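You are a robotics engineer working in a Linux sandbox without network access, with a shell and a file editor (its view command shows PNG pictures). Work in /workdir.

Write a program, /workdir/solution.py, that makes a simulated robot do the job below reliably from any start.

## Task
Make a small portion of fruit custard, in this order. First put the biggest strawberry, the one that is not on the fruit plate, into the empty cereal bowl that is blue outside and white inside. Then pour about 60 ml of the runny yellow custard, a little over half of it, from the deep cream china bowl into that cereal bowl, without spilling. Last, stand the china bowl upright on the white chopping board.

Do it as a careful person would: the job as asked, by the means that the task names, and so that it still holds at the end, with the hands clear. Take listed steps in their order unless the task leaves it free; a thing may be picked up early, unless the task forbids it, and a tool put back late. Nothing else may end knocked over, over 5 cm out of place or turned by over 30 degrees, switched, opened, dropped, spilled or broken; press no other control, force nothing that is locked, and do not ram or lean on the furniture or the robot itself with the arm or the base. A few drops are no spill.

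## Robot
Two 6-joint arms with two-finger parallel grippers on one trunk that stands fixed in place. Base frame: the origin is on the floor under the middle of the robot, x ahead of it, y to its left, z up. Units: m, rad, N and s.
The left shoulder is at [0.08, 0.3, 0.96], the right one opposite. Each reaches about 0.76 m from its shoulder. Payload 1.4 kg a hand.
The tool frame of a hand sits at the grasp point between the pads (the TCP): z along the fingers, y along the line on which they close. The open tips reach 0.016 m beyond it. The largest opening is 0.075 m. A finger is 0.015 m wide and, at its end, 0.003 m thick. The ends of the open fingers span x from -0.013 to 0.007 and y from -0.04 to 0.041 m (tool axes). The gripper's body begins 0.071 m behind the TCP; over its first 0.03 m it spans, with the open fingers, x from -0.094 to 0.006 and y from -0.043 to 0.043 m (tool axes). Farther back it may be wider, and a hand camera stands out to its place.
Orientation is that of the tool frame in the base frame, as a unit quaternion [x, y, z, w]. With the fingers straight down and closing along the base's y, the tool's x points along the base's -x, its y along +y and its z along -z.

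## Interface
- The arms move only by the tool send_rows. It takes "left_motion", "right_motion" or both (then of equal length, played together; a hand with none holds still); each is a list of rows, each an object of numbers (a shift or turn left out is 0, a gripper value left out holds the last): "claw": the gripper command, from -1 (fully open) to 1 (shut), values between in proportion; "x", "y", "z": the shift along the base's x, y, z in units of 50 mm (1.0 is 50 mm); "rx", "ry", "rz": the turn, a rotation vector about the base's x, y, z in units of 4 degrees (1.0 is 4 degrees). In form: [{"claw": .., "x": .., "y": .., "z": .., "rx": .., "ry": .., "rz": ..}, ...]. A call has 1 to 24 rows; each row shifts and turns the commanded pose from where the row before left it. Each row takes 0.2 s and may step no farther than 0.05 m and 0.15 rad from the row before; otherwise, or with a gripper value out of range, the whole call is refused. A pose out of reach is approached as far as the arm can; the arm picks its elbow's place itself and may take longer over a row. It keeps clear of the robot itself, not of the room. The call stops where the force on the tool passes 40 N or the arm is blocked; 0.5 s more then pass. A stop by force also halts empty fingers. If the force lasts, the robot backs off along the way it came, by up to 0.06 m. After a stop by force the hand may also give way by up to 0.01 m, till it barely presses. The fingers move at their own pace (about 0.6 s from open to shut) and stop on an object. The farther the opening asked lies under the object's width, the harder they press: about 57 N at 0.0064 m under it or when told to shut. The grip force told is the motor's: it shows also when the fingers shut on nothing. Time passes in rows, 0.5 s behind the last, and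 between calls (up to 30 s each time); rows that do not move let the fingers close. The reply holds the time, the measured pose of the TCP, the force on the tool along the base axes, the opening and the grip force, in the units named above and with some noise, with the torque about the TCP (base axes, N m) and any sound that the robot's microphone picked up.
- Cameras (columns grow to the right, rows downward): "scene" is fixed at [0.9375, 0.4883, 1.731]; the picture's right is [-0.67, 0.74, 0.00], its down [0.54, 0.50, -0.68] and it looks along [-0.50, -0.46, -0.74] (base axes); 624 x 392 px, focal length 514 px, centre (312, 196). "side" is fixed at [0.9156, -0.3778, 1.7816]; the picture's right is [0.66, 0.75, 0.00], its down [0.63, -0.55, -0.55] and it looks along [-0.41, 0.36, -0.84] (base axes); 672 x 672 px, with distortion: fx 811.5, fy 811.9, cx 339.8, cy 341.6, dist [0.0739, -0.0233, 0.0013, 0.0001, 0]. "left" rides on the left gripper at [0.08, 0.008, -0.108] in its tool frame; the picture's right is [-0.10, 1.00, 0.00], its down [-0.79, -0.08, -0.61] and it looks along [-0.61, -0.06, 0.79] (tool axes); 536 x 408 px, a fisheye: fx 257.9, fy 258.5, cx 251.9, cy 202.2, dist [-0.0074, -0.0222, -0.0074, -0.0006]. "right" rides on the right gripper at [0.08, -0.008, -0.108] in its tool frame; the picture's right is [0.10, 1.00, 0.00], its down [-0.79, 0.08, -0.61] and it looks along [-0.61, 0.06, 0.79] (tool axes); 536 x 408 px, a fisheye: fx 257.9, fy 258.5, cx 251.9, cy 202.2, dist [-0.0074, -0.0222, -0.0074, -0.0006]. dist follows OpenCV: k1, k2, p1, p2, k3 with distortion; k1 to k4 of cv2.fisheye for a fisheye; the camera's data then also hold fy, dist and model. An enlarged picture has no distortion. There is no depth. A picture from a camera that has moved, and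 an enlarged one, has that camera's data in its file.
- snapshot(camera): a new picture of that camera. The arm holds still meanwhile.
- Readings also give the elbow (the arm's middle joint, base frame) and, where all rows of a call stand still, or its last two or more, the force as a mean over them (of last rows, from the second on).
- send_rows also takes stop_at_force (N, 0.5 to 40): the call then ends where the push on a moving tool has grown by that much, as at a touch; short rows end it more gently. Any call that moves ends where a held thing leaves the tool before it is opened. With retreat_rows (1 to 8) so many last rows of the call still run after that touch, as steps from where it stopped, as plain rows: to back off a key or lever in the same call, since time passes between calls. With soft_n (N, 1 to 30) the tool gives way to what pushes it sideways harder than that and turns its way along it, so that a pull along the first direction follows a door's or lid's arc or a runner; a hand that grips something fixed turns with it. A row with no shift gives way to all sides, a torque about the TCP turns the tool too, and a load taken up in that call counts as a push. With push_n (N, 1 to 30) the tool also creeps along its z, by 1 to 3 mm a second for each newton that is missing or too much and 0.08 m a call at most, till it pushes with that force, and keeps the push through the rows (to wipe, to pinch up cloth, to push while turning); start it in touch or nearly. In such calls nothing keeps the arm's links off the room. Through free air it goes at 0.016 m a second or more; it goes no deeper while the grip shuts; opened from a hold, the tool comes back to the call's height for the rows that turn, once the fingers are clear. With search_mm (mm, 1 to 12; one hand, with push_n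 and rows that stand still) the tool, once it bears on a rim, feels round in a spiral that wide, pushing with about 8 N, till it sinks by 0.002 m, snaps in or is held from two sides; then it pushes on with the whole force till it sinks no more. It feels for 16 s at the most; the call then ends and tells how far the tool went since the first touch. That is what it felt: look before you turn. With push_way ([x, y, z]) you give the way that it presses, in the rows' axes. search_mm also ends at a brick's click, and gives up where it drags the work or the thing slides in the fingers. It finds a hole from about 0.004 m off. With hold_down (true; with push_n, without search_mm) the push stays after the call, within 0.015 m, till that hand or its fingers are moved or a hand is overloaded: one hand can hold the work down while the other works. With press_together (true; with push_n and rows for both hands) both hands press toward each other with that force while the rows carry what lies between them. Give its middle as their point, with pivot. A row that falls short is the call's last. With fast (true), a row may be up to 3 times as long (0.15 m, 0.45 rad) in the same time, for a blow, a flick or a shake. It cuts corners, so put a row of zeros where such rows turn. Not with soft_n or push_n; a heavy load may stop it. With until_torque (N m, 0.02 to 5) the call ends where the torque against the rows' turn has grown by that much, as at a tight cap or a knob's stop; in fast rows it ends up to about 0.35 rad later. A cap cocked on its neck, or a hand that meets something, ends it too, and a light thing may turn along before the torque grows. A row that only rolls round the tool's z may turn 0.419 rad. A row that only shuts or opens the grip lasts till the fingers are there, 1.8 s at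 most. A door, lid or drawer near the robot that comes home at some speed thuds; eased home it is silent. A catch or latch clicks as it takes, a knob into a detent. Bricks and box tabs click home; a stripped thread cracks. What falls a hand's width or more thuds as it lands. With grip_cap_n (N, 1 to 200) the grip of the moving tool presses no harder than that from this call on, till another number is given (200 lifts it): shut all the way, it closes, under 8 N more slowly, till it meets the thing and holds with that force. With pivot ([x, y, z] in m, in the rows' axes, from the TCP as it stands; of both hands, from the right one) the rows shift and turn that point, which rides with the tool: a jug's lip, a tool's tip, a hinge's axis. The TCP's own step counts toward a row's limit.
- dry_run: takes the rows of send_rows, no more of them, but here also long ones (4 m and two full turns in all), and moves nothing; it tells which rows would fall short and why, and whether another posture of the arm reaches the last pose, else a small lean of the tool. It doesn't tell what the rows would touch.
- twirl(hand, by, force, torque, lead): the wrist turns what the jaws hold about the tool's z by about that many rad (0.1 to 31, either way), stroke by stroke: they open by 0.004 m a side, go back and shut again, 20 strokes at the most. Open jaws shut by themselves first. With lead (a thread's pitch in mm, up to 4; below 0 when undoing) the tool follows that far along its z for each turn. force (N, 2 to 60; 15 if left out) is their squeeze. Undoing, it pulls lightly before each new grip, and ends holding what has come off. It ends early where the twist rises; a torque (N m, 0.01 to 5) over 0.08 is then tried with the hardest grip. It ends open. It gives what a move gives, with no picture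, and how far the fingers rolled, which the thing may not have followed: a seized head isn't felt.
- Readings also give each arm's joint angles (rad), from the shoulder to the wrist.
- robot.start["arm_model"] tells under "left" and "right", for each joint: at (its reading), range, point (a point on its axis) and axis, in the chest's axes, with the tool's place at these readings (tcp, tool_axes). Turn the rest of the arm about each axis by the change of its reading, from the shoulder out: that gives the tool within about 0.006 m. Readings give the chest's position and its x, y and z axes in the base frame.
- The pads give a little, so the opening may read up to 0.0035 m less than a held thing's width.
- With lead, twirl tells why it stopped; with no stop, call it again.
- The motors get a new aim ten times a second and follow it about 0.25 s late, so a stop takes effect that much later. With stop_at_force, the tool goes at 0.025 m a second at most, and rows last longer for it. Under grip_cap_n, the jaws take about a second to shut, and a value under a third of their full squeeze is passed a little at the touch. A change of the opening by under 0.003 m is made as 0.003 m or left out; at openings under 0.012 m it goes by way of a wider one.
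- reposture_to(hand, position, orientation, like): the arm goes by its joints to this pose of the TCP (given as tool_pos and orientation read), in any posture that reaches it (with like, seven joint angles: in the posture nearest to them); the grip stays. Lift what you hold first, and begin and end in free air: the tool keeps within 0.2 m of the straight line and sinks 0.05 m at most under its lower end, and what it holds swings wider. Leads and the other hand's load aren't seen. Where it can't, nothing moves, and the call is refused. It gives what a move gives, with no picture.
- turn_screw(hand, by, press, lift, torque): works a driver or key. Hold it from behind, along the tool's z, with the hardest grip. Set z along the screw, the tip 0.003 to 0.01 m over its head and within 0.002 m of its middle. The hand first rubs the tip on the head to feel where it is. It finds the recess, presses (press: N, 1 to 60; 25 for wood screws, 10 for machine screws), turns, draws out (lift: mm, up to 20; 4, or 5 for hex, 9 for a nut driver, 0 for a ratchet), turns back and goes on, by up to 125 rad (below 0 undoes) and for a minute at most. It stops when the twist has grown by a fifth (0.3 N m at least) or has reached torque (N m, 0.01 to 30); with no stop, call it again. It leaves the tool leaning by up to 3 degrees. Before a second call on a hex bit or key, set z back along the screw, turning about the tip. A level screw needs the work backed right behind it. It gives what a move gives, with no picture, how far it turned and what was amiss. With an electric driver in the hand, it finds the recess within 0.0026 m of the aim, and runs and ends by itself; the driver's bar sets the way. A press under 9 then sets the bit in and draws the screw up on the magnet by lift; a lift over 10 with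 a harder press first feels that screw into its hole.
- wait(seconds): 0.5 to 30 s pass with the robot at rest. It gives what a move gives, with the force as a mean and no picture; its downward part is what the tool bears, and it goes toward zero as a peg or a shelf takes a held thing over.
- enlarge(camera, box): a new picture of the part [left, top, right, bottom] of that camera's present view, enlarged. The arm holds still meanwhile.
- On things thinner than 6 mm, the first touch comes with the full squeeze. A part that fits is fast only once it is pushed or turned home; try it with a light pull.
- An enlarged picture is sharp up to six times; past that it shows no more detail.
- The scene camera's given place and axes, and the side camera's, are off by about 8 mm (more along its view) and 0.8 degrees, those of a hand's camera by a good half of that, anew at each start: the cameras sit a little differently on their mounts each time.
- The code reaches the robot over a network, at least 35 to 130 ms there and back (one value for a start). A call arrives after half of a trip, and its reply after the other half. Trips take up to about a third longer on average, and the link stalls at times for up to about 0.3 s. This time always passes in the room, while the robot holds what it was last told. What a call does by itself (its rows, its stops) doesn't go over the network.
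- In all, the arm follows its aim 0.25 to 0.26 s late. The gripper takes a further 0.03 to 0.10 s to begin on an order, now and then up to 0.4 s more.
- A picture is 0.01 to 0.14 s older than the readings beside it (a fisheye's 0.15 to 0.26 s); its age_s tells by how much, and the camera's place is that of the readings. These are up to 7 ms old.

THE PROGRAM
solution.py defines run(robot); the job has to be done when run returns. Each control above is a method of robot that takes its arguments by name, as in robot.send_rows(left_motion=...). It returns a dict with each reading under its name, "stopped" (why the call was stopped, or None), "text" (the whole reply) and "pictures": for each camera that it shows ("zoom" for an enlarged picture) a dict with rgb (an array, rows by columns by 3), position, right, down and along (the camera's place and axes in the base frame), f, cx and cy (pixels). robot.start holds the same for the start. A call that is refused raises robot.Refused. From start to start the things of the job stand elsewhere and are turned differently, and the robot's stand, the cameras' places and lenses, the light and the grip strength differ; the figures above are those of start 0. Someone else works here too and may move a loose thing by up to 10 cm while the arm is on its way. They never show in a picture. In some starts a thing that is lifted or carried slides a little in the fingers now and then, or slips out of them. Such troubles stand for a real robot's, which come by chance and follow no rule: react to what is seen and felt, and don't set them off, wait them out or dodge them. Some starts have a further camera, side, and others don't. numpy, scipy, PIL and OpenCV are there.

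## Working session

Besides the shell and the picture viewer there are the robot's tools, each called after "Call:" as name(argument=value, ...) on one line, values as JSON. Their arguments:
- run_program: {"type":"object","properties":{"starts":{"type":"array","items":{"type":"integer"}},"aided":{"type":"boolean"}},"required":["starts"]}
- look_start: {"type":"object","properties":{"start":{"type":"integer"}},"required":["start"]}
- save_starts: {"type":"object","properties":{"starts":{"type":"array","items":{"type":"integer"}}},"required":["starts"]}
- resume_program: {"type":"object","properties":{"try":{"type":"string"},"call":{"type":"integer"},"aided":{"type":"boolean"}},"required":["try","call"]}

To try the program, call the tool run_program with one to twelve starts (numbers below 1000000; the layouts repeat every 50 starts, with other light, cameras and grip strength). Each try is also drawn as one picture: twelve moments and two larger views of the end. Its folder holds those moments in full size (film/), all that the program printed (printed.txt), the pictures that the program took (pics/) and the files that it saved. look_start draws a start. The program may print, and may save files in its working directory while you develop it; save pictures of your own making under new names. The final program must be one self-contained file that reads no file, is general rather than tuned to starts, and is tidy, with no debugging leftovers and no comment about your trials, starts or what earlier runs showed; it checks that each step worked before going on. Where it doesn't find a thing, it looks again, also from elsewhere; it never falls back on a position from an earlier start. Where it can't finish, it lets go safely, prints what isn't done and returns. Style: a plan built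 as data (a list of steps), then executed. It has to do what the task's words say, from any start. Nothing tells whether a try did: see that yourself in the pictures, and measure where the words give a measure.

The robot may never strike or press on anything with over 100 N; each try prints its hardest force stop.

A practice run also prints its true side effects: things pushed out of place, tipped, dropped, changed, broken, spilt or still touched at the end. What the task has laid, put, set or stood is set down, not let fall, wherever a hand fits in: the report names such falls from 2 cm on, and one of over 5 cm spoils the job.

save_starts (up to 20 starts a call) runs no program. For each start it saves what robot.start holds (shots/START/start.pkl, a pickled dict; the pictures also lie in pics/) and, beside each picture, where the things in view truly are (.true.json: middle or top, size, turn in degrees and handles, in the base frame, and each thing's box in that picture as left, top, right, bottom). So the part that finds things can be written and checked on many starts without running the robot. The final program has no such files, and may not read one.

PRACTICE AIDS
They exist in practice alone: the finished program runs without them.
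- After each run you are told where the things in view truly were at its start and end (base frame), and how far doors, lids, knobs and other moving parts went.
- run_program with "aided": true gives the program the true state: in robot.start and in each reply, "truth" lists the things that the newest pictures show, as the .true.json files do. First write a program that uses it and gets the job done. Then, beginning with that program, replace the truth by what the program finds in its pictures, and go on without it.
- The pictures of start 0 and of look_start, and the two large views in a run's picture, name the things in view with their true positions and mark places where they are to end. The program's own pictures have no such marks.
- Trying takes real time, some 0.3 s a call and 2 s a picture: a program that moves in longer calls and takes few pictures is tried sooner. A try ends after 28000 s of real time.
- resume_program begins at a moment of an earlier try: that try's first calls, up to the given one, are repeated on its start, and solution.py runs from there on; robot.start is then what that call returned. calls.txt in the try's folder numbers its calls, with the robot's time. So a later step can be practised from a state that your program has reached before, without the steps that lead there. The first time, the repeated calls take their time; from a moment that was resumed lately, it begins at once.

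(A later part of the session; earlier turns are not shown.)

```bash
cd /workdir; cat src/b_vision.py
```

```text
# ---------------------------------------------------------------- pictures

class View:
    """A picture with its camera and the colour measures that the finders use."""

    def __init__(self, picture):
        self.position = np.array(picture["position"], float)
        axes = np.column_stack([picture["right"], picture["down"], picture["along"]])
        self.axes = Rotation.from_matrix(axes).as_matrix()
        self.focal = np.array([picture["f"], picture.get("fy", picture["f"])])
        self.centre = np.array([picture["cx"], picture["cy"]]) - 0.5
        self.model, self.dist = picture.get("model"), picture.get("dist")
        self.size = np.array(picture["rgb"].shape[1::-1])
        rgb = cv2.GaussianBlur(picture["rgb"].astype(np.float32), (0, 0), 0.8)
        red, green, blue = np.moveaxis(rgb, -1, 0)
        self.log = np.log(rgb + 10)
        self.light = np.log(red + 10)
        self.yellow = (np.minimum(red, green) - blue) / ((red + green) / 2 + 10)
        self.red = (red - np.maximum(green, blue)) / (red + 10)
        self.blue = (blue - np.maximum(red, 0.7 * green)) / (blue + 10)

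    def turn_about(self, point, turn):
        self.position = point + turn @ (self.position - point)
        self.axes = turn @ self.axes

    def project(self, points):
        local = (np.asarray(points, float) - self.position) @ self.axes
        across, ahead = local[..., :2], local[..., 2:]
        k = self.dist
        if self.model == "fisheye":
            angle = np.arctan2(np.linalg.norm(across, axis=-1, keepdims=True), ahead)
            s = np.minimum(angle ** 2, 1.7)
            plane = unit(across) * angle * (1 + s * (k[0] + s * (k[1] + s * (k[2] + s * k[3]))))
            plane = np.where(angle > 1.1, 10.0, plane)
        else:
            plane = across / np.maximum(ahead, 1e-3)
            if self.model:
                s = np.minimum(np.sum(plane ** 2, axis=-1, keepdims=True), 1)
                plane = plane * (1 + s * (k[0] + s * (k[1] + s * k[4])))
        return plane * self.focal + self.centre

    def shows(self, points, margin=2):
        pixels = self.project(points)
        return np.all((pixels >= margin) & (pixels < self.size - margin), axis=-1)

    @staticmethod
    def read(channel, pixels):
        """The channel at an array of pixels; not a number outside the picture."""
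        table = np.clip(pixels.reshape(-1, pixels.shape[-2], 2), -99, 9999).astype(np.float32)
        values = cv2.remap(channel, table[..., 0], table[..., 1], cv2.INTER_LINEAR,
                           borderMode=cv2.BORDER_CONSTANT, borderValue=(np.nan,) * 4)
        return values.reshape(pixels.shape[:-1] + channel.shape[2:])


CELL = 0.004
WORK_AREA = np.stack(np.meshgrid(np.arange(0.20, 0.92, CELL), np.arange(-0.70, 0.70, CELL), [0.0],
                                 indexing="ij"), axis=-1)[:, :, 0]
SHOULDERS = np.array([[0.08, 0.3, 0.96], [0.08, -0.3, 0.96]])
FROM_SHOULDER = np.min([flat_distance(WORK_AREA, s) for s in SHOULDERS], axis=0)


def masked_mean(values, kernel, least=0.5):
    """Mean of a top-down map under a kernel; not a number where too little of it is in view."""
    kernel = kernel.astype(np.float32) / kernel.sum()
    seen = np.isfinite(values).astype(np.float32)
    total, share = (cv2.filter2D(m, -1, kernel, borderType=cv2.BORDER_CONSTANT)
                    for m in (np.nan_to_num(values), seen))
    return np.where(share > least, total / np.maximum(share, 1e-3), np.nan)


def ring_mean(values, inner, outer):
    steps = np.arange(-int(outer / CELL) - 1, int(outer / CELL) + 2) * CELL
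    distance = np.hypot(*np.meshgrid(steps, steps))
    return masked_mean(values, (distance >= inner) & (distance <= outer))


def best_spots(view, score_at, height, allowed, count):
    """The best-scoring separate places on a top-down map of the picture at that height."""
    scores = score_at(view.project(WORK_AREA + UP * height))
    scores = np.where(allowed & np.isfinite(scores), scores, 0)
    spots = []
    while len(spots) < count and scores.max() > 0:
        spots.append(WORK_AREA[np.unravel_index(scores.argmax(), scores.shape)] + UP * height)
        scores[flat_distance(WORK_AREA, spots[-1]) < 0.05] = 0
    return spots


def find_edges(view, channel, points, next_points, middle, reach):
    """For points on an outline: the nearest strong edge in the picture, its normal and its strength."""
    pixels = view.project(points)
    along = unit(view.project(next_points) - pixels)
    normals = np.column_stack([along[:, 1], -along[:, 0]])
    normals *= np.sign(np.sum((pixels - view.project(middle)) * normals, axis=1, keepdims=True))
    steps = np.arange(-np.ceil(reach) - 1, np.ceil(reach) + 1.1, 0.5)
    profile = view.read(channel, pixels[:, None] + steps[:, None] * normals[:, None])
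    drop = np.nan_to_num(profile[:, :-4] - profile[:, 4:])
    if drop.ndim == 3:
        drop = np.linalg.norm(drop * [0.7, 0.7, 0.4], axis=-1)
    steps = steps[2:-2]
    peak = np.clip((drop * np.exp(-0.5 * (steps / steps[-1]) ** 2)).argmax(axis=1), 1, len(steps) - 2)
    before, top, after = (drop[np.arange(len(drop)), peak + k] for k in (-1, 0, 1))
    shift = steps[peak] + 0.25 * np.clip((before - after) / np.minimum(before - 2 * top + after, -1e-6), -2, 2)
    return pixels + shift[:, None] * normals, normals, top


def fit_outline(view, shape, outlines, start, reaches, tilt_doubt):
    """Move a bowl's model until its outlines lie on edges in the picture.

    outlines(eye) gives (channel, points, next points) in the bowl's frame for a camera at eye.
    """
    upright = turn_onto(UP, start.axis)
    x = np.concatenate([start.place, [0, 0]])

    def frame(x):
        return upright @ rot([x[3], x[4], 0])

    for reach in reaches:
        rim, axes = x[:3], frame(x)
        scale = np.ptp(view.project(rim + circle(16) * shape.radius @ axes.T), axis=0).max() / (2 * shape.radius)
        if not view.shows(rim, -50) or scale > 1e4:
            return Seen(start.place, start.axis, 0.0)
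        parts = [(points, *find_edges(view, channel, rim + points @ axes.T, rim + onward @ axes.T,
                                      rim + points.mean(axis=0) @ axes.T, max(reach * scale, 2.5)))
                 for channel, points, onward in outlines((view.position - rim) @ axes) if len(points) > 5]
        model, found, normals, strength = (np.concatenate(column) for column in zip(*parts))
        weight = np.clip(strength / 0.15, 0, 1)

        def misses(x):
            return np.sum((view.project(x[:3] + model @ frame(x).T) - found) * normals, axis=1)

        softness = max(0.6, reach * scale / 6)
        x = least_squares(
            lambda x: np.concatenate([softness * np.arctan(misses(x) / softness) * weight, x[3:] / tilt_doubt]),
            x, x_scale=[0.01, 0.01, 0.01, 0.1, 0.1], max_nfev=20).x
    confirmed = (np.abs(misses(x)) < max(1.0, 0.0007 * scale)) & (strength > 0.05)
    return Seen(x[:3], frame(x)[:, 2], confirmed.mean())


def rim_crossing(eye, points):
    """How far from a bowl's axis the lines of sight to points pass the plane of its rim."""
    return np.linalg.norm(points[..., :2] + (eye - points)[..., :2]
                          * (-points[..., 2:] / (eye[2] - points[..., 2:])), axis=-1)


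def fit_cereal(view, start, reaches=(0.016, 0.010, 0.005, 0.003, 0.002)):
    rim = circle(120) * CEREAL.outside[0, 0] - UP * 0.0004
    return fit_outline(view, CEREAL, lambda eye: [(view.light, rim, np.roll(rim, -1, axis=0))],
                       start, reaches, tilt_doubt=0.15)


def fit_china(view, start, millilitres):
    """Fit the china bowl by its silhouette and by the part of its rim that has custard behind it."""
    level = CHINA.level_of(millilitres)
    lip = circle(120) * CHINA.inside[0, 0] + UP * CHINA.inside[0, 1]

    def outlines(eye):
        sight = (CHINA.skin - eye) @ turn_onto(UP, unit(-eye))
        flat = sight[:, :2] / sight[:, 2:]
        hull = cv2.convexHull(flat.astype(np.float32), returnPoints=False)[:, 0]
        hull = np.append(hull, hull[0])
        length = np.concatenate([[0], np.cumsum(np.linalg.norm(np.diff(flat[hull], axis=0), axis=1))])
        marks = np.linspace(0, length[-1], 120, endpoint=False)
        points, onward = (np.column_stack([np.interp(m, length, c) for c in CHINA.skin[hull].T])
                          for m in (marks, marks + length[-1] / 500))
        behind = lip + (lip - eye) * (level - lip[0, 2]) / min(lip[0, 2] - eye[2], -1e-4)
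        edged = flat_distance(behind, 0) < CHINA.inner_radius(level) - 0.005
        return [(view.log, points, onward), (view.yellow, lip[edged], np.roll(lip, -1, axis=0)[edged])]

    return fit_outline(view, CHINA, outlines, start, (0.010, 0.007, 0.004, 0.002, 0.0015), tilt_doubt=0.1)


def custard_in(view, shape, bowl, up):
    """Millilitres under the level line at which a bowl's inner wall turns yellow; None without such a line."""
    axes = turn_onto(UP, bowl.axis)
    wall = circle(120) * shape.inner_radius(shape.levels)[:, None, None] + UP * shape.levels[:, None, None]
    in_sight = rim_crossing((view.position - bowl.place) @ axes, wall) < shape.inside[0, 0] - 0.003
    yellow = np.where(in_sight, view.read(view.yellow, view.project(bowl.place + wall @ axes.T)), np.nan)
    height = wall @ (up @ axes)
    step = np.clip(yellow[:-12] - yellow[12:], -0.3, 0.3)
    usable = np.isfinite(step) & (height[12:] - height[:-12] > 0.0005)
    borders = np.arange(-0.07, 0, 0.0002)
    total, count = (np.histogram(height[6:-6][usable], borders, weights=w)[0] for w in (step[usable], None))
    line = total / np.maximum(count, 50)
    if line.max() < 0.04:
        return None
    weight = np.maximum(line - 0.6 * line.max(), 0) * (np.abs(np.arange(len(line)) - line.argmax()) <= 6)
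    return shape.millilitres(np.average(borders[1:] - 0.0001, weights=weight), angle_between(bowl.axis, up))


def search_area(near, limit):
    return FROM_SHOULDER < limit if near is None else flat_distance(WORK_AREA, near) < 0.15


def upright_bowls(view, score, fit, height, sunk, near, limit):
    """Bowls fitted where one is expected and at the best spots for a score that looks that far sunk under the rim."""
    starts = [spot + UP * sunk for z in height - sunk + np.array([-0.015, 0, 0.015])
              for spot in best_spots(view, score, z, search_area(near, limit), 2)]
    bowls = [fit(Seen(start, UP, 0)) for start in starts + ([] if near is None else [near])]
    return [bowl for bowl in sorted(bowls, key=lambda bowl: -bowl.support)
            if bowl.support > 0.55 and angle_between(bowl.axis, UP) < 20 * DEG and abs(bowl.place[2] - height) < 0.08
            and (near is not None or bowl.support > 0.66 and flat_distance(SHOULDERS, bowl.place).min() < limit)]


def find_cereal(view, near=None):
    """The bowl that is white inside and blue outside."""
    def score(pixels):
        light, blue = view.read(view.light, pixels), np.clip(view.read(view.blue, pixels) - 0.1, 0, 0.3)
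        paler = np.minimum(ring_mean(light, 0.058, 0.071), ring_mean(light, 0, 0.058) + 0.3)
        bluer = ring_mean(blue, 0.075, 0.092) - 2 * ring_mean(blue, 0, 0.072)
        return paler - ring_mean(light, 0.078, 0.092) + 12 * bluer

    def blue_outside(bowl):
        points = bowl.place + CEREAL.skin
        in_sight = (rim_crossing(view.position - bowl.place, CEREAL.skin) > CEREAL.radius + 0.002) & view.shows(points)
        blue = view.read(view.blue, view.project(points))[in_sight]
        return np.mean(blue > 0.15) > 0.25 if len(blue) > 20 else bowl.support > 0.7

    bowls = upright_bowls(view, score, lambda start: fit_cereal(view, start), CEREAL_Z, 0, near, limit=0.84)
    return next(filter(blue_outside, bowls), None)


def find_china(view, near=None, millilitres=FILLING_ML):
    """The cream bowl with custard in it. Where it is expected, the custard may be hidden or glare."""
    def score(pixels):
        yellow = np.clip(view.read(view.yellow, pixels), 0, 0.6)
        pool = sum(ring_mean(yellow, 0, radius) for radius in (0.02, 0.032, 0.044)) / 3
        return pool - 0.5 * np.maximum(ring_mean(yellow, 0.060, 0.076), 0.2)

    def is_china(bowl):
        pool = bowl.place + circle(40) * np.linspace(0, 0.04, 9)[:, None, None]
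        return (np.mean(view.read(view.yellow, view.project(pool)) > 0.3) > 0.12
                or near is not None and np.linalg.norm(bowl.place - near) < 0.035 and bowl.support > 0.65)

    bowls = upright_bowls(view, score, lambda start: fit_china(view, start, millilitres),
                          CHINA_Z if near is None else near[2], -CHINA.level_of(millilitres) / 2, near, limit=0.70)
    return next(filter(is_china, bowls), None)


def berry_in(view, cereal):
    inside = cereal.place + circle(40) * np.linspace(0.005, 0.045, 9)[:, None, None] + UP * (CEREAL.floor + 0.025)
    return np.mean(view.read(view.red, view.project(inside)) > 0.35) > 0.03


def red_blob(view, spot):
    """Direction and apparent radius (rad) of the red patch that the camera sees at spot."""
    sight = spot - view.position
    steps = np.linspace(-1, 1, 121) * 2.6 * BERRY_RADIUS / np.linalg.norm(sight)
    frame = turn_onto(UP, unit(sight))
    rays = np.stack(np.meshgrid(steps, steps, [1.0]), axis=-1)[:, :, 0] @ frame.T
    red = np.nan_to_num(view.read(view.red, view.project(view.position + rays)))
    redness = red / max(np.percentile(red[45:76, 45:76], 85), 0.45)
    core = cv2.morphologyEx((redness > 0.62).astype(np.uint8), cv2.MORPH_OPEN, np.ones((5, 5), np.uint8))
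    contours = cv2.findContours(core, cv2.RETR_EXTERNAL, cv2.CHAIN_APPROX_NONE)[0]
    if not contours:
        return None
    # The outline also takes in the thin red edge that the leaves cut off from the core.
    middle, radius = cv2.minEnclosingCircle(max(contours, key=cv2.contourArea))
    points = cv2.findNonZero((redness > 0.54).astype(np.uint8))
    moments = cv2.moments(cv2.convexHull(points[np.linalg.norm(points[:, 0] - middle, axis=1) < 1.15 * radius]))
    x, y = (np.interp(moments[m] / moments["m00"], np.arange(121), steps) for m in ("m10", "m01"))
    return unit(frame @ [x, y, 1]), np.sqrt(moments["m00"] / np.pi) * (steps[1] - steps[0])


def find_berry(view, near=None):
    """The strawberry that lies by itself on the counter; its distance follows from its height and size."""
    def score(pixels):
        red = np.clip((view.read(view.red, pixels) - 0.3) / 0.2, 0, 1)
        return ring_mean(red, 0, 0.016) - 4 * ring_mean(red, 0.040, 0.075) - 0.3

    for spot in best_spots(view, score, BERRY_Z, search_area(near, 0.70), 3):
        blob = red_blob(view, spot)
        if blob is None:
            continue
        ray, radius = blob
        by_size, by_height = BERRY_RADIUS / np.sin(radius), (BERRY_Z - view.position[2]) / ray[2]
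        if 0.7 < by_size / by_height < 1.4:
            weights = [(0.04 * by_size) ** -2, (0.005 / ray[2]) ** -2]
            return Seen(view.position + ray * np.average([by_size, by_height], weights=weights), UP, 1.0)
    return None


def find_board(view, near=None):
    """The chopping board: an even, pale rectangle of its size with darker surroundings."""
    light = view.read(view.log[..., 1].copy(), view.project(WORK_AREA + UP * BOARD_Z))
    filled = np.nan_to_num(light)
    rough = np.minimum(np.abs(light - cv2.medianBlur(filled, 5)), 0.06)
    tinted = np.abs(view.read(view.yellow, view.project(WORK_AREA + UP * BOARD_Z)))
    pale = np.clip(light - np.nanpercentile(light, 50) - 0.2, -0.3, 0.5) - 8 * rough - np.maximum(tinted - 0.15, 0)
    pale = np.nan_to_num(np.where(np.isfinite(light), pale, 0)).astype(np.float32)
    steps = np.arange(-52, 53) * CELL
    x, y = np.meshgrid(steps, steps, indexing="ij")
    allowed = search_area(near, 0.72)
    best = None
    for yaw in np.arange(0, 180, 3) * DEG:
        beyond = np.maximum(np.abs(x * np.cos(yaw) + y * np.sin(yaw)) - BOARD_SIZE[0] / 2,
                            np.abs(y * np.cos(yaw) - x * np.sin(yaw)) - BOARD_SIZE[1] / 2)
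        inside, border, around = beyond < 0, (beyond < 0) & (beyond > -0.015), (beyond >= 0) & (beyond < 0.015)
        kernel = inside / inside.sum() + border / border.sum() - around / around.sum()
        score = cv2.filter2D(pale, -1, kernel.astype(np.float32), borderType=cv2.BORDER_CONSTANT) * allowed
        if best is None or score.max() > best.support:
            middle = WORK_AREA[np.unravel_index(score.argmax(), score.shape)] + UP * BOARD_Z
            best = Seen(middle, heading(yaw), score.max())
    as_expected = near is not None and flat_distance(best.place, near) < BOARD_DOUBT
    return best if best.support > (0.3 if as_expected else 0.55) else None


def fingertip_pixel(view, guess, outward, slant):
    """The tip of a dark finger that rises from the picture's lower edge, searched around guess."""
    pixels = np.stack(np.meshgrid(*[np.arange(-25, 25.1, 0.5)] * 2), axis=-1) + guess
    share = np.linspace(0, 1, 8)[:, None]
    edges = [(np.zeros((4, 2)), [0, -1]),
             ([-3 * outward, 4] + share * [30 * slant, 30], [-outward, 0]),
             ([2 * outward, 1] + share * [18 * outward + 26 * slant, 25], [0.8 * outward, -0.6])]
    light = view.log.mean(axis=-1)
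    contrast = sum(np.clip(view.read(light, pixels + point + 2 * np.array(normal))
                           - view.read(light, pixels + point - 2 * np.array(normal)), -1, 0.5)
                   for points, normal in edges for point in points)
    return pixels[np.unravel_index(np.nanargmax(contrast), contrast.shape)]


def camera_offset(view, position, axes):
    """How far a hand camera sits from its stated place (tool axes), told by the open fingertips."""
    tips = position + np.array([[0.0064, -0.039, 0.0153], [0.0064, 0.039, 0.0153]]) @ axes.T
    slant = -axes[:, 0] @ view.axes[:, 0]
    seen = [fingertip_pixel(view, guess, outward, slant) for guess, outward in zip(view.project(tips), (-1, 1))]
    fit = least_squares(lambda shift: np.append(view.project(tips - axes @ shift) - seen, shift / 0.005),
                        np.zeros(3), x_scale=0.001)
    return fit.x if np.abs(fit.fun).max() < 3.5 else np.zeros(3)
```

```bash
cd /workdir; cat src/c_arm.py src/d_poses.py
```

```text
# ---------------------------------------------------------------- arms

JOINTS = [0, 1, 3, 4, 5, 6]
FINGERS_DOWN = np.diag([-1.0, 1.0, -1.0])
FULL_OPENING = 0.075


class Arm:
    """The kinematics of one arm, for many postures at once."""

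    def __init__(self, start, side):
        model, chest = start["arm_model"][side], np.array(start["chest position"])
        self.zero = np.array(model["at"])[JOINTS]
        self.pivots = np.array(model["point"])[JOINTS] + chest
        self.axles = unit(np.array(model["axis"])[JOINTS])
        self.tcp = np.array(model["tcp"]) + chest
        self.tool = Rotation.from_matrix(np.array(model["tool_axes"]).T).as_matrix()
        # A margin on every joint, and a wide one before the elbow stretches out.
        self.low, self.high = (np.array(model["range"])[JOINTS] + [0.08, -0.08]).T
        self.low[2] = 0.42

    def bearing(self, points):
        offset = np.asarray(points) - self.pivots[0]
        return np.arctan2(offset[..., 1], offset[..., 0])

    def chain(self, postures):
        """Tool positions and axes, with each joint's pivot and axle."""
        turn, shift = np.tile(np.eye(3), (len(postures), 1, 1)), 0
        pivots, axles = [], []
        for pivot, axle, angles in zip(self.pivots, self.axles, (postures - self.zero).T):
            pivots.append(turn @ pivot + shift)
            axles.append(turn @ axle)
            turn = turn @ rot(angles[:, None] * axle)
            shift = pivots[-1] - turn @ pivot
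        return turn @ self.tcp + shift, turn @ self.tool, np.stack(pivots, 1), np.stack(axles, 1)

    def poses(self, postures):
        return self.chain(postures)[:2]

    def solve(self, positions, axes):
        """Postures for tool poses, and which of the poses they reach."""
        postures = np.tile([0, 0.6, 1.2, 0.5, 1.57, 0], (len(positions), 1))
        postures[:, 0] = self.bearing(positions) * self.axles[0, 2]
        for _ in range(25):
            tcp, tool, pivots, axles = self.chain(postures)
            miss = np.hstack([positions - tcp, 0.2 * rotvec(axes @ tool.transpose(0, 2, 1))])
            slopes = np.concatenate([np.cross(axles, tcp[:, None] - pivots), 0.2 * axles], axis=2)
            step = np.linalg.solve(slopes @ slopes.transpose(0, 2, 1) + 1e-4 * np.eye(6),
                                   slopes @ miss[..., None])[..., 0]
            step /= np.maximum(1, 2 * np.abs(step).max(axis=1, keepdims=True))
            postures = np.clip(postures + step, self.low, self.high)
        return postures, np.linalg.norm(miss, axis=1) < 0.001


def hand_skin(opening):
    """Points on the fingers, the gripper's body, the camera and the wrist, in the tool's frame."""
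    z, share, side, outer = grid(np.linspace(0.007, -0.065, 10), [0, 0.5, 1], [-1, 1], [0, 1])
    slanted = np.interp(z, [-0.06, -0.04, 0.015], [-0.09, -0.05, -0.007])
    thickness = np.interp(z, [-0.05, -0.02, 0.015], [0.0235, 0.0095, 0.003])
    fingers = np.column_stack([0.007 + share * (slanted - 0.007), side * (opening / 2 + outer * thickness), z])
    body = np.column_stack(grid(np.linspace(-0.094, 0.006, 6), np.linspace(-0.048, 0.048, 9), [-0.07, -0.10]))
    camera = np.column_stack(grid([0.074, 0.100], [-0.02, 0, 0.02], [-0.105, -0.131]))
    boom = np.linspace([0, 0, -0.128], [0.075, 0, -0.114], 8)
    wrist = np.concatenate([circle(12) * 0.04 + [-0.044, 0, z] for z in (-0.13, -0.17, -0.21, -0.25)])
    return np.concatenate([fingers, body, camera, boom, wrist])


def placed(points, positions, axes):
    """Points of the tool's frame at each of the poses."""
    return positions[:, None] + points @ axes.transpose(0, 2, 1)


class Hand:
    """One arm with its gripper and camera. Its pose is the readings put right by shift and lean."""

    def __init__(self, robot, side, readings):
        self.robot, self.side, self.readings = robot, side, readings
        self.arm = Arm(robot.start, side)
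        self.outward = 1 if side == "left" else -1
        self.shift, self.lean = np.zeros(3), np.eye(3)
        self.holds = None
        self.rest = self.solve(self.position[None] + [-0.03, 0, 0.145], rot([[0, -15 * DEG, 0]]) @ self.axes)[0][0]
        self.camera = View(robot.start["pictures"][side])
        self.camera_offset = camera_offset(self.camera, self.position, self.axes)
        self.camera.position = self.axes.T @ (self.camera.position - self.position)
        self.camera.axes = self.axes.T @ self.camera.axes

    def reading(self, name):
        return self.readings[f"{self.side}_{name}"]

    @property
    def position(self):
        return self.reading("tool_pos") + self.shift

    @property
    def axes(self):
        return Rotation.from_quat(self.reading("orientation")).as_matrix() @ self.lean

    @property
    def posture(self):
        return np.array(self.reading("joint angles"))[JOINTS]

    def solve(self, positions, axes):
        return self.arm.solve(positions - self.shift, axes @ self.lean.T)

    def send(self, rows, **options):
        for first in range(0, len(rows), 24):
            reply = self.robot.send_rows(**{f"{self.side}_motion": rows[first:first + 24]}, **options)
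            self.readings.update(reply)
            if reply["stopped"]:
                raise Trouble(f"the {self.side} arm was stopped: {reply['stopped']}")

    def wait(self, seconds):
        self.readings.update(self.robot.wait(seconds=seconds))

    def follow(self, positions, axes):
        """Step from each pose to the next, beginning where the hand is."""
        steps = np.hstack([np.diff(positions, axis=0) / 0.05,
                           rotvec(axes[1:] @ axes[:-1].transpose(0, 2, 1)) / (4 * DEG)])
        self.send([dict(zip(("x", "y", "z", "rx", "ry", "rz"), step)) for step in steps.tolist()])

    def glide(self, position, axes=None, step=0.02, turn=0.08):
        """Go in a straight line, by at most step (m) and turn (rad) in a row."""
        shift = position - self.position
        swing = np.zeros(3) if axes is None else rotvec(axes @ self.axes.T)
        rows = int(max(np.linalg.norm(shift) / step, np.linalg.norm(swing) / turn)) + 1
        share = np.linspace(0, 1, rows + 1)[:, None]
        self.follow(shift * share, rot(swing * share))

    def settle(self, position, axes, step=0.01, turn=0.05, tolerance=0.002):
        """Glide, then make up for what the soft joints leave undone."""
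        for _ in range(5):
            self.glide(position, axes, step, turn)
            if (np.linalg.norm(position - self.position) < tolerance
                    and np.linalg.norm(rotvec(axes @ self.axes.T)) < 1.5 * DEG):
                return
        if np.linalg.norm(position - self.position) > 0.012:
            raise Trouble(f"the {self.side} hand does not get to its place")

    def swing(self, posture):
        """Go to a posture by the joints."""
        for _ in range(3):
            positions, axes = self.arm.poses(np.linspace(self.posture, posture, 30))
            longest = max(np.linalg.norm(np.diff(positions, axis=0), axis=1).max() / 0.035,
                          np.linalg.norm(rotvec(axes[1:] @ axes[:-1].transpose(0, 2, 1)), axis=1).max() / 0.12)
            self.follow(*self.arm.poses(np.linspace(self.posture, posture, int(longest * 29) + 2)))
            if np.abs(self.posture - posture).max() < 0.2:
                return
        raise Trouble(f"the {self.side} arm does not get to its posture")

    def travel(self, position, axes):
        self.swing(self.solve(position[None], axes[None])[0][0])

    def rise(self, height=1.0):
        """Go straight up until all of the hand is at least that high."""
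        lowest = placed(hand_skin(FULL_OPENING), self.position[None], self.axes[None])[..., 2].min()
        if lowest < height - 0.01:
            self.glide(self.position + UP * (height - lowest))

    def withdraw(self, aside=0.0):
        """Go to the resting posture in front of the counter, turned outward by aside (rad)."""
        self.rise()
        self.swing(self.rest + np.eye(6)[0] * self.outward * self.arm.axles[0, 2] * aside)

    def come_down(self, position, axes):
        """Settle on a pose from above; where something holds the hand up just short of it, ease off and stay there."""
        self.glide(position, axes, step=0.008, turn=0.05)
        in_vain = 0.0
        while (short := self.position[2] - position[2]) > 0.003 and in_vain < 0.015:
            self.glide(position, axes)
            in_vain = in_vain + short if self.position[2] - position[2] > short - 0.001 else 0.0
        if short > 0.003:
            self.glide(self.position + UP * in_vain)
            if short > 0.018:
                raise Trouble(f"something is in the way of the {self.side} hand")
            position = position + UP * short
        if np.linalg.norm(position - self.position) > 0.003:
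            self.settle(position, axes, tolerance=0.003)

    def touch_down(self, height):
        """Sink in short steps till the hand stays behind them, near the height where its load should land.

        The first steps may go into the joints' friction, so a halt counts only after the hand has sunk.
        """
        heights = [self.position[2]]
        while heights[-1] > height - 0.03 and len(heights) < 18:
            self.glide(self.position - UP * 0.005, step=0.003)
            heights.append(self.position[2])
            under_way = heights[0] - heights[-1] > 0.005 or len(heights) > 6
            if under_way and len(heights) > 2 and heights[-3] - heights[-1] < 0.003 and heights[-1] < height + 0.025:
                self.glide(self.position + UP * 0.004)
                return
        raise Trouble("nothing is there to stand on")

    def open(self, opening=FULL_OPENING):
        self.holds = None
        self.send([{"claw": 1 - 2 * opening / FULL_OPENING}])

    def shut(self, force):
        self.send([{"claw": 1.0}, {}, {}], grip_cap_n=force)

    def view_of(self, picture):
        view = View(picture)
        view.position = view.position + self.shift
        view.turn_about(self.position, self.axes @ self.lean @ self.axes.T)
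        view.position = view.position + self.axes @ self.camera_offset
        return view

    def look(self):
        return self.view_of(self.robot.snapshot(camera=self.side)["pictures"][self.side])

    def look_closely(self, points):
        """An enlarged view of the given points."""
        pixels = self.camera.project((points - self.position) @ self.axes)
        return self.view_of(enlarged(self.robot, self.side, pixels, self.camera.size))

    def level_by(self, thing, height):
        """Take a thing that stands upright at a known height as plumb line and gauge; gives where it then is."""
        turn = turn_onto(thing.axis, UP)
        place = self.position + turn @ (thing.place - self.position)
        self.lean = self.lean @ self.axes.T @ turn @ self.axes
        self.shift = self.shift + UP * (height - place[2])
        return at_height(place, height)

    def grip_on(self, bowl):
        """A bowl's pose in the tool's frame."""
        return Seen((bowl.place - self.position) @ self.axes, bowl.axis @ self.axes, bowl.support)


def enlarged(robot, camera, pixels, size):
    low = np.clip(pixels.min(axis=0), 0, size - 40)
    high = np.clip(pixels.max(axis=0), low + 40, size)
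    return robot.enlarge(camera=camera, box=[int(v) for v in (*low, *high)])["pictures"]["zoom"]


# ---------------------------------------------------------------- choosing poses

BERRY_AHEAD = 0.004
BERRY_OPENING = 0.048
RIM_OPENING = 0.0375
BERRY_HOVER = 0.085
RIM_HOVERS = (0.08, 0.044)
CARRY_Z = CEREAL_Z + CHINA.height + 0.019
LANDING = 0.018
EASY_REACH = 0.65
MOST_DRAW = 0.038
LEAST_MARGIN = 0.042


def about_up(angles):
    return rot(np.multiply.outer(angles, UP))


def over(hand, positions, height, back=0.55):
    """Higher up, and drawn back toward the shoulder by that share of the height."""
    return positions + UP * height - back * height * heading(hand.arm.bearing(positions))


def aloft(hand, positions, height):
    """Higher up with a load: drawn back only where the reach needs it, else away from the counter's edge."""
    back = np.interp(flat_distance(positions, hand.arm.pivots[0]), [0.48, 0.56], [-0.12, 0.55])
    return over(hand, positions, height, back[..., None])


def board_margin(board, points):
    """How far inside the board's edges points lie."""
    local = (points - board.place) @ np.array([board.axis, np.cross(UP, board.axis)]).T
    return np.min(BOARD_SIZE / 2 - np.abs(local), axis=-1)


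def bowl_obstacle(shape, place):
    return lambda points: shape.gap(points - place)


def board_obstacle(board):
    return lambda points: np.maximum(-board_margin(board, points), points[..., 2] - BOARD_Z)


def choose(hand, stages, merit, skin, obstacles, what):
    """Index of the best candidate whose poses are in reach and clear of the obstacles at every stage."""
    alive = np.arange(len(merit))
    room, elbow = np.full(len(merit), 0.018), np.full(len(merit), 0.9)
    for positions, axes in stages:
        postures, reached = hand.solve(positions[alive], axes[alive])
        alive, postures = alive[reached], postures[reached]
        points = placed(skin, positions[alive], axes[alive])
        gaps = [points[:, skin[:, 2] < -0.05, 2] - COUNTER_Z] + [gap(points) for gap in obstacles]
        room[alive] = np.minimum(room[alive], np.hstack(gaps).min(axis=1))
        elbow[alive] = np.minimum(elbow[alive], postures[:, 2])
        alive = alive[room[alive] > 0.005]
        if not len(alive):
            raise OutOfReach(f"the {hand.side} hand cannot reach {what}")
    return alive[np.argmax((merit + 100 * room + 1.5 * elbow)[alive])]


def turning_cost(hand, axes):
    return 0.3 * np.linalg.norm(rotvec(axes @ hand.axes.T), axis=1)


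def leaning_axes(hand, place, veer, pitch, roll):
    """Fingers down, then pitched away from the shoulder and rolled about themselves."""
    return about_up(hand.arm.bearing(place) + veer) @ rot(np.outer(pitch, [0, -1, 0])) @ FINGERS_DOWN @ about_up(roll)


def berry_grip_pose(hand, berry, obstacles):
    """A pose round the strawberry that has both fingertips about equally high over the counter."""
    veer, pitch, roll = grid(np.arange(-60, 61, 10) * DEG, np.arange(10, 56, 5) * DEG, np.arange(-20, 21, 10) * DEG)
    axes = leaning_axes(hand, berry, veer, pitch, roll)
    positions = berry - axes[:, :, 2] * BERRY_AHEAD
    merit = -1.5 * pitch - 0.3 * np.abs(veer) - 8 * np.abs(axes[:, 2, 1]) - turning_cost(hand, axes)
    best = choose(hand, [(positions, axes), (positions + UP * BERRY_HOVER, axes)], merit, hand_skin(FULL_OPENING),
                  obstacles, "the strawberry")
    return positions[best], axes[best]


def berry_release_pose(hand, cereal, obstacles):
    """A pose that has the strawberry as low in the cereal bowl as the hand's size and reach allow."""
    pitch, roll, beyond, lift = grid(np.arange(34, 75, 4) * DEG, np.arange(-45, 46, 15) * DEG,
                                     np.arange(-0.04, 0.025, 0.008), [0.005, 0.010, 0.015, 0.022, 0.029, 0.036])
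    axes = leaning_axes(hand, cereal, 0 * pitch, pitch, roll)
    berries = (cereal + np.outer(beyond, heading(hand.arm.bearing(cereal)))
               + np.outer(CEREAL.floor + BERRY_RADIUS + lift, UP))
    positions = berries - axes[:, :, 2] * BERRY_AHEAD
    merit = (-50 * lift - 60 * np.maximum(lift - 0.015, 0) - 10 * np.abs(beyond) - 0.6 * np.abs(roll) - 0.5 * pitch
             - 500 * np.maximum(BERRY_RADIUS + 0.004 - CEREAL.gap(berries - cereal), 0) - turning_cost(hand, axes))
    stages = [(over(hand, positions, height), axes) for height in (0, 0.03, CEREAL_Z + 0.065 - positions[:, 2:])]
    best = choose(hand, stages, merit, hand_skin(BERRY_OPENING), obstacles, "into the cereal bowl")
    return positions[best], axes[best]


def rim_pinch(hand, radius, depth, wall_lean, slant):
    """A bowl in the tool's frame, pinched by its outward wall with the fingers slanting along the rim."""
    axes = rot([0, -wall_lean, 0]) @ rot([-slant, 0, 0]) @ np.array([[0, -hand.outward, 0], [1, 0, 0], [0, 0, -1.0]])
    return Seen(np.array([radius, 0, depth]) @ axes, UP @ axes, 1.0)


def china_pinch(hand):
    return rim_pinch(hand, 0.049, 0.016, 19 * DEG, 56 * DEG)


def cereal_pinches(hand):
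    return [rim_pinch(hand, 0.070, 0.010, 16 * DEG, slant * DEG) for slant in range(44, 69, 4)]


def holding(grip, rims, frames):
    """Tool poses that put a held bowl at rims, turned to frames (x from the fingers across the bowl)."""
    across = unit(grip.place - grip.axis * (grip.place @ grip.axis))
    axes = frames @ np.array([across, np.cross(grip.axis, across), grip.axis])
    return rims - axes @ grip.place, axes


def rim_grip_pose(hand, rim, pinches, obstacles, draw=0.0):
    """A pose to pinch a bowl's wall from, with room to come down on it and to draw it nearer."""
    yaw, bearing = np.arange(10, 111, 4) * DEG, hand.arm.bearing(rim)
    frames = about_up(bearing - hand.outward * yaw)
    positions, axes = map(np.concatenate, zip(*[holding(pinch, rim, frames) for pinch in pinches]))
    merit = -np.tile(np.abs(yaw - 60 * DEG), len(pinches)) - turning_cost(hand, axes)
    stages = [(over(hand, positions, height), axes) for height in (0, *RIM_HOVERS)]
    stages.append((positions - draw * heading(bearing), axes))
    best = choose(hand, stages, merit, hand_skin(RIM_OPENING), obstacles, "the bowl's rim")
    return positions[best], axes[best]


# How to pour: the point under the lip, the bowl's yaw, and the way of the lip in the bowl's frame.
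Pour = namedtuple("Pour", "target yaw lip")


def pouring(hand, grip, pour, tilt):
    """Tool poses with the china bowl tilted about its lip, which comes forward and down before it drips."""
    frames = about_up(pour.yaw) @ rot(np.cross(UP, heading(pour.lip)) * np.asarray(tilt)[..., None])
    height = np.interp(tilt, [0, 22 * DEG, 50 * DEG], [CARRY_Z - CEREAL_Z, 0.050, 0.031])
    back = np.interp(tilt, [0, 16 * DEG], [0.02, 0])[..., None] * heading(hand.arm.bearing(pour.target))
    lip = (frames @ heading(pour.lip)[..., None])[..., 0] * CHINA.radius
    return holding(grip, pour.target + np.multiply.outer(height, UP) - back - lip, frames)


def pour_plan(hand, grip, cereal):
    yaw, lip, nearer = grid(np.arange(32, 93, 6) * DEG, np.arange(5, 76, 10) * DEG, np.arange(0, 0.041, 0.008))
    bearing = hand.arm.bearing(cereal)
    targets = cereal - 0.012 * heading(bearing + yaw + lip) - np.outer(nearer, heading(bearing))
    pours = Pour(targets, bearing + yaw, lip)
    stages = [pouring(hand, grip, pours, tilt * DEG) for tilt in (16, 0, 35, 52)]
    merit = (-0.5 * np.abs(lip - 45 * DEG) - 0.5 * np.abs(yaw - 62 * DEG) - 25 * nearer
             - turning_cost(hand, stages[1][1]))
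    best = choose(hand, stages, merit, hand_skin(0.005), [bowl_obstacle(CEREAL, cereal)], "over the cereal bowl")
    return Pour(*(values[best] for values in pours))


def places_on(board):
    """Places for the rim of the china bowl as it stands on the board, and how good each is."""
    along, across = grid(*[np.linspace(-half, half, int(half / 0.004)) for half in BOARD_SIZE / 2 - LEAST_MARGIN])
    rims = board.place + np.outer(along, board.axis) + np.outer(across, np.cross(UP, board.axis)) + UP * CHINA.height
    return rims, 40 * np.minimum(board_margin(board, rims), 0.08)


def places_between(home, board, cereal):
    """Free places on the counter between the china bowl's own and the board, the better where the left hand reaches."""
    x, y = grid(np.linspace(home[0], board.place[0], 5), np.linspace(home[1], board.place[1], 60))
    rims = np.column_stack([x, y, np.full(len(x), CHINA_Z)])
    room = np.minimum(flat_distance(rims, cereal) - CEREAL.radius, -board_margin(board, rims)) - CHINA.radius
    worth = 40 * np.minimum(room, 0.04) - 40 * np.maximum(flat_distance(rims, SHOULDERS[0]) - 0.62, 0)
    return rims[room > 0.01], worth[room > 0.01]


def standing_pose(hand, grip, rims, worth, obstacles):
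    """A pose that stands the held china bowl at the best of the given places for its rim."""
    index, yaw = grid(np.arange(len(rims)), np.arange(36, 85, 12) * DEG)
    positions, axes = holding(grip, rims[index], about_up(hand.arm.bearing(rims[index]) - hand.outward * yaw))
    merit = (worth[index] - 0.3 * np.abs(yaw - 60 * DEG) - np.linalg.norm(positions - hand.position, axis=1)
             - turning_cost(hand, axes))
    stages = [(positions + UP * LANDING, axes), (positions + UP * 0.003, axes),
              (aloft(hand, positions, CARRY_Z - rims[0, 2]), axes)]
    skin = np.concatenate([hand_skin(RIM_OPENING), grip.place + circle(36) * CHINA.radius @ turn_onto(UP, grip.axis).T])
    best = choose(hand, stages, merit, skin, obstacles, "a place for the china bowl")
    return positions[best], axes[best]


def viewing_posture(hand, place):
    """A posture that shows the camera place from above, with the hand well off to its own side of it."""
    skin = hand_skin(0)[::5]
    sights = place + np.concatenate([circle(8) * 0.085, circle(8) * 0.06 + [0.03, -0.06 * hand.outward, 0.07]])
    random = np.random.default_rng(0)
    postures = random.uniform(hand.arm.low, hand.arm.high, (20000, 6))
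    for spread in (0.3, 0.2, 0.1, 0.05, 0.03):
        positions, axes = hand.arm.poses(postures)
        points = placed(skin, positions, axes)
        local = (sights - positions[:, None]) @ axes - hand.camera.position
        x, y, z = np.moveaxis(unit(local) @ hand.camera.axes, -1, 0)
        hidden = np.maximum.reduce([y + 0.2 - 0.5 * np.abs(x), -0.62 - y, 0.68 - z, np.zeros_like(x)]).max(axis=1)
        intrusion = np.maximum.reduce([1.06 - points[..., 2], points[..., 0] - place[0] - 0.04, 0.22 - points[..., 0],
                                       0.09 - hand.outward * (points[..., 1] - place[1])]).max(axis=1)
        eye = positions + axes @ hand.camera.position - place
        merit = (np.minimum(unit(eye)[:, 2], 0.85) - 2 * np.abs(np.linalg.norm(eye, axis=1) - 0.3) - 4 * hidden
                 - 20 * np.maximum(intrusion, 0) - 0.03 * np.linalg.norm(postures - hand.posture, axis=1))
        best = postures[np.argsort(-merit)[:40]]
        postures = np.repeat(best, 100, axis=0) + random.normal(0, spread, (4000, 6))
        postures = np.clip(postures, hand.arm.low, hand.arm.high)
    return best[0]
```

```bash
cd /workdir; sed -n 1,300p src/e_job.py
```

```text
# ---------------------------------------------------------------- the job

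BERRY, CEREAL_BOWL, CHINA_BOWL, BOARD = "strawberry", "cereal bowl", "china bowl", "chopping board"
FINDERS = {BERRY: find_berry, CEREAL_BOWL: find_cereal, CHINA_BOWL: find_china, BOARD: find_board}
HEIGHTS = {BERRY: BERRY_Z, CEREAL_BOWL: CEREAL_Z, CHINA_BOWL: CHINA_Z, BOARD: BOARD_Z}
SHAPES = {BERRY: BERRY_LUMP, CEREAL_BOWL: CEREAL, CHINA_BOWL: CHINA}
HELD_WIDTHS = {BERRY: (0.024, 0.046), CEREAL_BOWL: (0.002, 0.016), CHINA_BOWL: (0.002, 0.014)}
BERRY_GRIP_N = 4.0
RIM_GRIP_N = 60.0
MOST_REGRIPS = 3

# At TYPICAL_TILT the china bowl keeps TYPICAL_ML; more tilt lets out ML_PER_TILT.
TYPICAL_TILT, TYPICAL_ML = 36 * DEG, 60.0
ML_PER_TILT = 3.5 / DEG
MOST_TILT = 56 * DEG
AFTERFLOW_ML = 3.0
FIRST_DOUBT_ML = 3.5
NEAR_ENOUGH_ML = 4.5


def on_level(view, place, height):
    """Where the line of sight to place is at that height."""
    return view.position + (place - view.position) * (height - view.position[2]) / (place[2] - view.position[2])


class Job:
    """What is known about the kitchen, and the actions and checks that the plan is made of."""

    def __init__(self, robot):
        self.robot = robot
        readings = dict(robot.start)
        self.left, self.right = (Hand(robot, side, readings) for side in ("left", "right"))
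        self.hand = self.right
        self.camera_shifts = {name: np.zeros(3) for name in robot.start["pictures"] if name not in ("left", "right")}
        self.seen = {}
        self.watched = None
        self.taken_from = None
        self.drawn_to = None
        self.grip = None
        self.first_width = self.last_width = None
        self.loose = False
        self.regrips = 0
        self.pour = None
        self.tilt = 0.0
        self.filling = None
        self.custard = FILLING_ML

    # Looking about

    def fixed_views(self):
        views = []
        for name, shift in self.camera_shifts.items():
            views.append(View(self.robot.snapshot(camera=name)["pictures"][name]))
            views[-1].position += shift
        return views

    def outlooks(self):
        """Ever more thorough looks: as things are, with the free hands out of the way, and through those hands."""
        yield self.fixed_views()
        free = [hand for hand in (self.left, self.right) if not hand.holds]
        self.watched = None
        for hand in free:
            hand.withdraw(aside=0.7)
        yield self.fixed_views()
        for hand in free:
            for place in ([0.55, 0.0, COUNTER_Z], [0.55, 0.27 * hand.outward, COUNTER_Z]):
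                hand.swing(viewing_posture(hand, np.array(place)))
                view = hand.look()
                hand.withdraw()
                yield [view]

    def find(self, name, view, near=None):
        return find_china(view, near, self.custard) if name == CHINA_BOWL else FINDERS[name](view, near)

    def standing(self, name, view, place):
        """Where a thing that the view shows at place is, given that it stands on the counter or on the board."""
        place = on_level(view, place, HEIGHTS[name])
        if name != BOARD and BOARD in self.seen and board_margin(self.seen[BOARD], place) > 0:
            return on_level(view, place, HEIGHTS[name] + BOARD_Z - COUNTER_Z)
        return place

    def note(self, name, views):
        """Note where the views show a thing, if they do."""
        near = self.seen[BOARD].place if name == BOARD and BOARD in self.seen else None
        finds = [seen._replace(place=self.standing(name, view, seen.place))
                 for view in views if (seen := self.find(name, view, near))]
        if finds:
            best = max(finds, key=lambda seen: seen.support)
            agreeing = [seen.place for seen in finds if flat_distance(seen.place, best.place) < 0.05]
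            self.seen[name] = best._replace(place=at_height(np.mean(agreeing, axis=0), best.place[2]))
        return bool(finds)

    def locate(self, *names):
        for views in self.outlooks():
            names = [name for name in names if not self.note(name, views)]
            if not names:
                return
        raise Trouble(f"the {names[0]} is nowhere to be seen")

    def align_cameras(self):
        """Shift the fixed cameras so that they show the cereal bowl where the right hand has measured it."""
        self.right.withdraw()
        known = self.seen[CEREAL_BOWL].place
        for shift, view in zip(self.camera_shifts.values(), self.fixed_views()):
            seen = find_cereal(view, known)
            if seen and flat_distance(shown := on_level(view, seen.place, known[2]), known) < 0.04:
                shift += known - shown

    def obstacles(self, *names):
        return [board_obstacle(self.seen[name]) if name == BOARD else bowl_obstacle(SHAPES[name], self.seen[name].place)
                for name in names]

    def look_at(self, hand, name):
        """Measure a thing against a hand; gives how far it is from where it was thought to be."""
        before = self.seen[name].place
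        seen = self.find(name, hand.look(), before)
        if seen is None:
            return None
        self.seen[name] = Seen(hand.level_by(seen, before[2]), UP, seen.support)
        return flat_distance(self.seen[name].place, before)

    def watch(self, place):
        if self.watched is None or flat_distance(place, self.watched) > 0.035:
            self.left.rise()
            self.left.shut(10)
            self.left.swing(viewing_posture(self.left, place))
            self.watched = place

    def watch_cereal(self):
        """A close view of the cereal bowl from the left hand, with the bowl as that view shows it."""
        for _ in range(4):
            self.watch(self.seen[CEREAL_BOWL].place)
            if self.look_at(self.left, CEREAL_BOWL) is None:
                self.locate(CEREAL_BOWL)
            elif flat_distance(self.seen[CEREAL_BOWL].place, self.watched) <= 0.035:
                place = self.seen[CEREAL_BOWL].place
                view = self.left.look_closely(place + circle(16) * 0.09)
                cereal = fit_cereal(view, Seen(place, UP, 0), (0.005, 0.003, 0.002, 0.001))
                if cereal.support > 0.55:
                    return view, cereal
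        raise Trouble("the left hand gets no view of the cereal bowl")

    def survey(self):
        self.locate(BOARD, BERRY, CEREAL_BOWL, CHINA_BOWL)

    def has_seen_all(self):
        return len(self.seen) == len(FINDERS)

    # Taking and letting go

    def close_in(self, name, plan, waypoints):
        """Bring the working hand to the pose that plan gives for a thing, looking again from each waypoint."""
        hand, stage = self.hand, 0
        position, axes = plan(self.seen[name].place)
        hand.rise()
        hand.travel(waypoints(position)[0], axes)
        for _ in range(8):
            hand.settle(waypoints(position)[stage], axes, tolerance=0.004)
            moved = self.look_at(hand, name)
            if moved is None or moved > (0.012 if stage else 0.02):
                if stage:
                    hand.glide(waypoints(position)[0])
                elif moved is None:
                    self.locate(name)
                stage = 0
                position, axes = plan(self.seen[name].place)
                hand.travel(waypoints(position)[0], axes)
                continue
            position, axes = plan(self.seen[name].place)
            stage += 1
            if stage == len(waypoints(position)):
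                hand.settle(waypoints(position)[-1], axes, tolerance=0.003)
                hand.come_down(position, axes)
                return position, axes
        raise Trouble(f"the {name} does not stay where it is seen")

    def still_holds(self, name):
        low, high = HELD_WIDTHS[name]
        if self.hand.holds == name and not low < self.hand.reading("width") < high:
            self.hand.holds = None
        return self.hand.holds == name

    def must_hold(self, name):
        if not self.still_holds(name):
            raise Trouble(f"the {name} is not in the fingers")

    def take_hold(self, name, force):
        self.taken_from = self.seen[name].place
        self.hand.shut(force)
        self.hand.holds = name
        self.must_hold(name)

    def pinch_rim(self, name, pinches, obstacles, draw=0.0):
        hand = self.hand
        hand.open(RIM_OPENING)
        self.close_in(name, lambda place: rim_grip_pose(hand, place, pinches, obstacles, draw),
                      lambda at: [over(hand, at, height) for height in RIM_HOVERS])
        self.take_hold(name, RIM_GRIP_N)

    def let_go(self):
        hand = self.hand
        position, axes = hand.position, hand.axes
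        hand.open(min(hand.reading("width") + 0.03, FULL_OPENING))
        hand.settle(over(hand, position, 0.04), axes, step=0.006, tolerance=0.008)
        hand.glide(over(hand, position, 0.085))

    # The strawberry

    def cereal_beyond_reach(self):
        return flat_distance(self.seen[CEREAL_BOWL].place, SHOULDERS[1]) - EASY_REACH

    def draw_cereal_nearer(self):
        """Where the cereal bowl stands at the end of the arm's reach, draw it a little nearer by its rim."""
        hand, place = self.hand, self.seen[CEREAL_BOWL].place
        already_drawn = self.drawn_to is not None and flat_distance(place, self.drawn_to) < 0.045
        if hand.holds or already_drawn or self.cereal_beyond_reach() < 0:
            return
        self.pinch_rim(CEREAL_BOWL, cereal_pinches(hand), self.obstacles(BERRY, CHINA_BOWL), MOST_DRAW)
        way = heading(hand.arm.bearing(self.taken_from))
        draw = -min(self.cereal_beyond_reach() + 0.02, MOST_DRAW) * way
        goal, self.drawn_to = hand.position + draw, self.taken_from + draw
        self.seen[CEREAL_BOWL] = Seen(self.drawn_to, UP, 1.0)
        for _ in range(3):
            if (hand.position - goal) @ way > 0.003:
                hand.glide(at_height(goal, hand.position[2]), step=0.004)
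        self.let_go()

    def take_berry(self):
        if self.still_holds(BERRY):
            return
        hand = self.hand
        if self.taken_from is not None:
            hand.withdraw()
            self.locate(BERRY, CEREAL_BOWL, CHINA_BOWL)
        obstacles = self.obstacles(CEREAL_BOWL, CHINA_BOWL)
        hand.open()
        position, _ = self.close_in(BERRY, lambda place: berry_grip_pose(hand, place, obstacles),
                                    lambda at: [at + UP * BERRY_HOVER, at + UP * 0.04])
        self.take_hold(BERRY, BERRY_GRIP_N)
        hand.glide(position + UP * BERRY_HOVER, step=0.012)
        self.must_hold(BERRY)

    def lay_berry(self):
        hand = self.hand

        def plan(place):
            return berry_release_pose(hand, place, self.obstacles(CEREAL_BOWL, CHINA_BOWL))

        def waypoints(at):
            return [over(hand, at, CEREAL_Z + 0.065 - at[2])]

        position, axes = self.close_in(CEREAL_BOWL, plan, waypoints)
        self.must_hold(BERRY)
        hand.open(min(hand.reading("width") + 0.014, BERRY_OPENING + 0.004))
        hand.glide(position + UP * 0.012)
        hand.glide(waypoints(position)[0], axes, step=0.012)

    def berry_is_in(self):
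        if self.still_holds(BERRY):
            return False
        self.hand.withdraw()
        return berry_in(*self.watch_cereal())

    # Carrying the china bowl

    def held_china(self):
        return Seen(self.hand.position + self.hand.axes @ self.grip.place, self.hand.axes @ self.grip.axis, 1.0)

    def has_slid(self):
        """The fingers close a little whenever the china bowl's wall slides between them."""
        self.must_hold(CHINA_BOWL)
        return abs(self.hand.reading("width") - self.last_width) > 0.00025

    def take_china(self):
        hand = self.hand
        if not self.still_holds(CHINA_BOWL):
            hand.withdraw()
            self.locate(CHINA_BOWL)
            self.pinch_rim(CHINA_BOWL, [china_pinch(hand)], self.obstacles(CEREAL_BOWL, BOARD))
            self.grip, self.tilt, self.loose = china_pinch(hand), 0.0, False
            self.first_width = self.last_width = hand.reading("width")
            self.lift_china()
        self.raise_china()

    def lift_china(self):
        """Lift the bowl off bit by bit, which keeps the soft joints from dragging it as they take up its weight."""
        hand = self.hand
        position, axes = hand.position, hand.axes
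        for _ in range(10):
            hand.glide(at_height(position, hand.position[2] + 0.012), axes, step=0.004)
            self.must_hold(CHINA_BOWL)
            if abs(hand.reading("width") - self.first_width) > 0.0012:
                break
            if hand.position[2] > position[2] + 0.012:
                return
        hand.touch_down(position[2])
        self.let_go()
        raise Trouble("the grip on the china bowl gives way")
```

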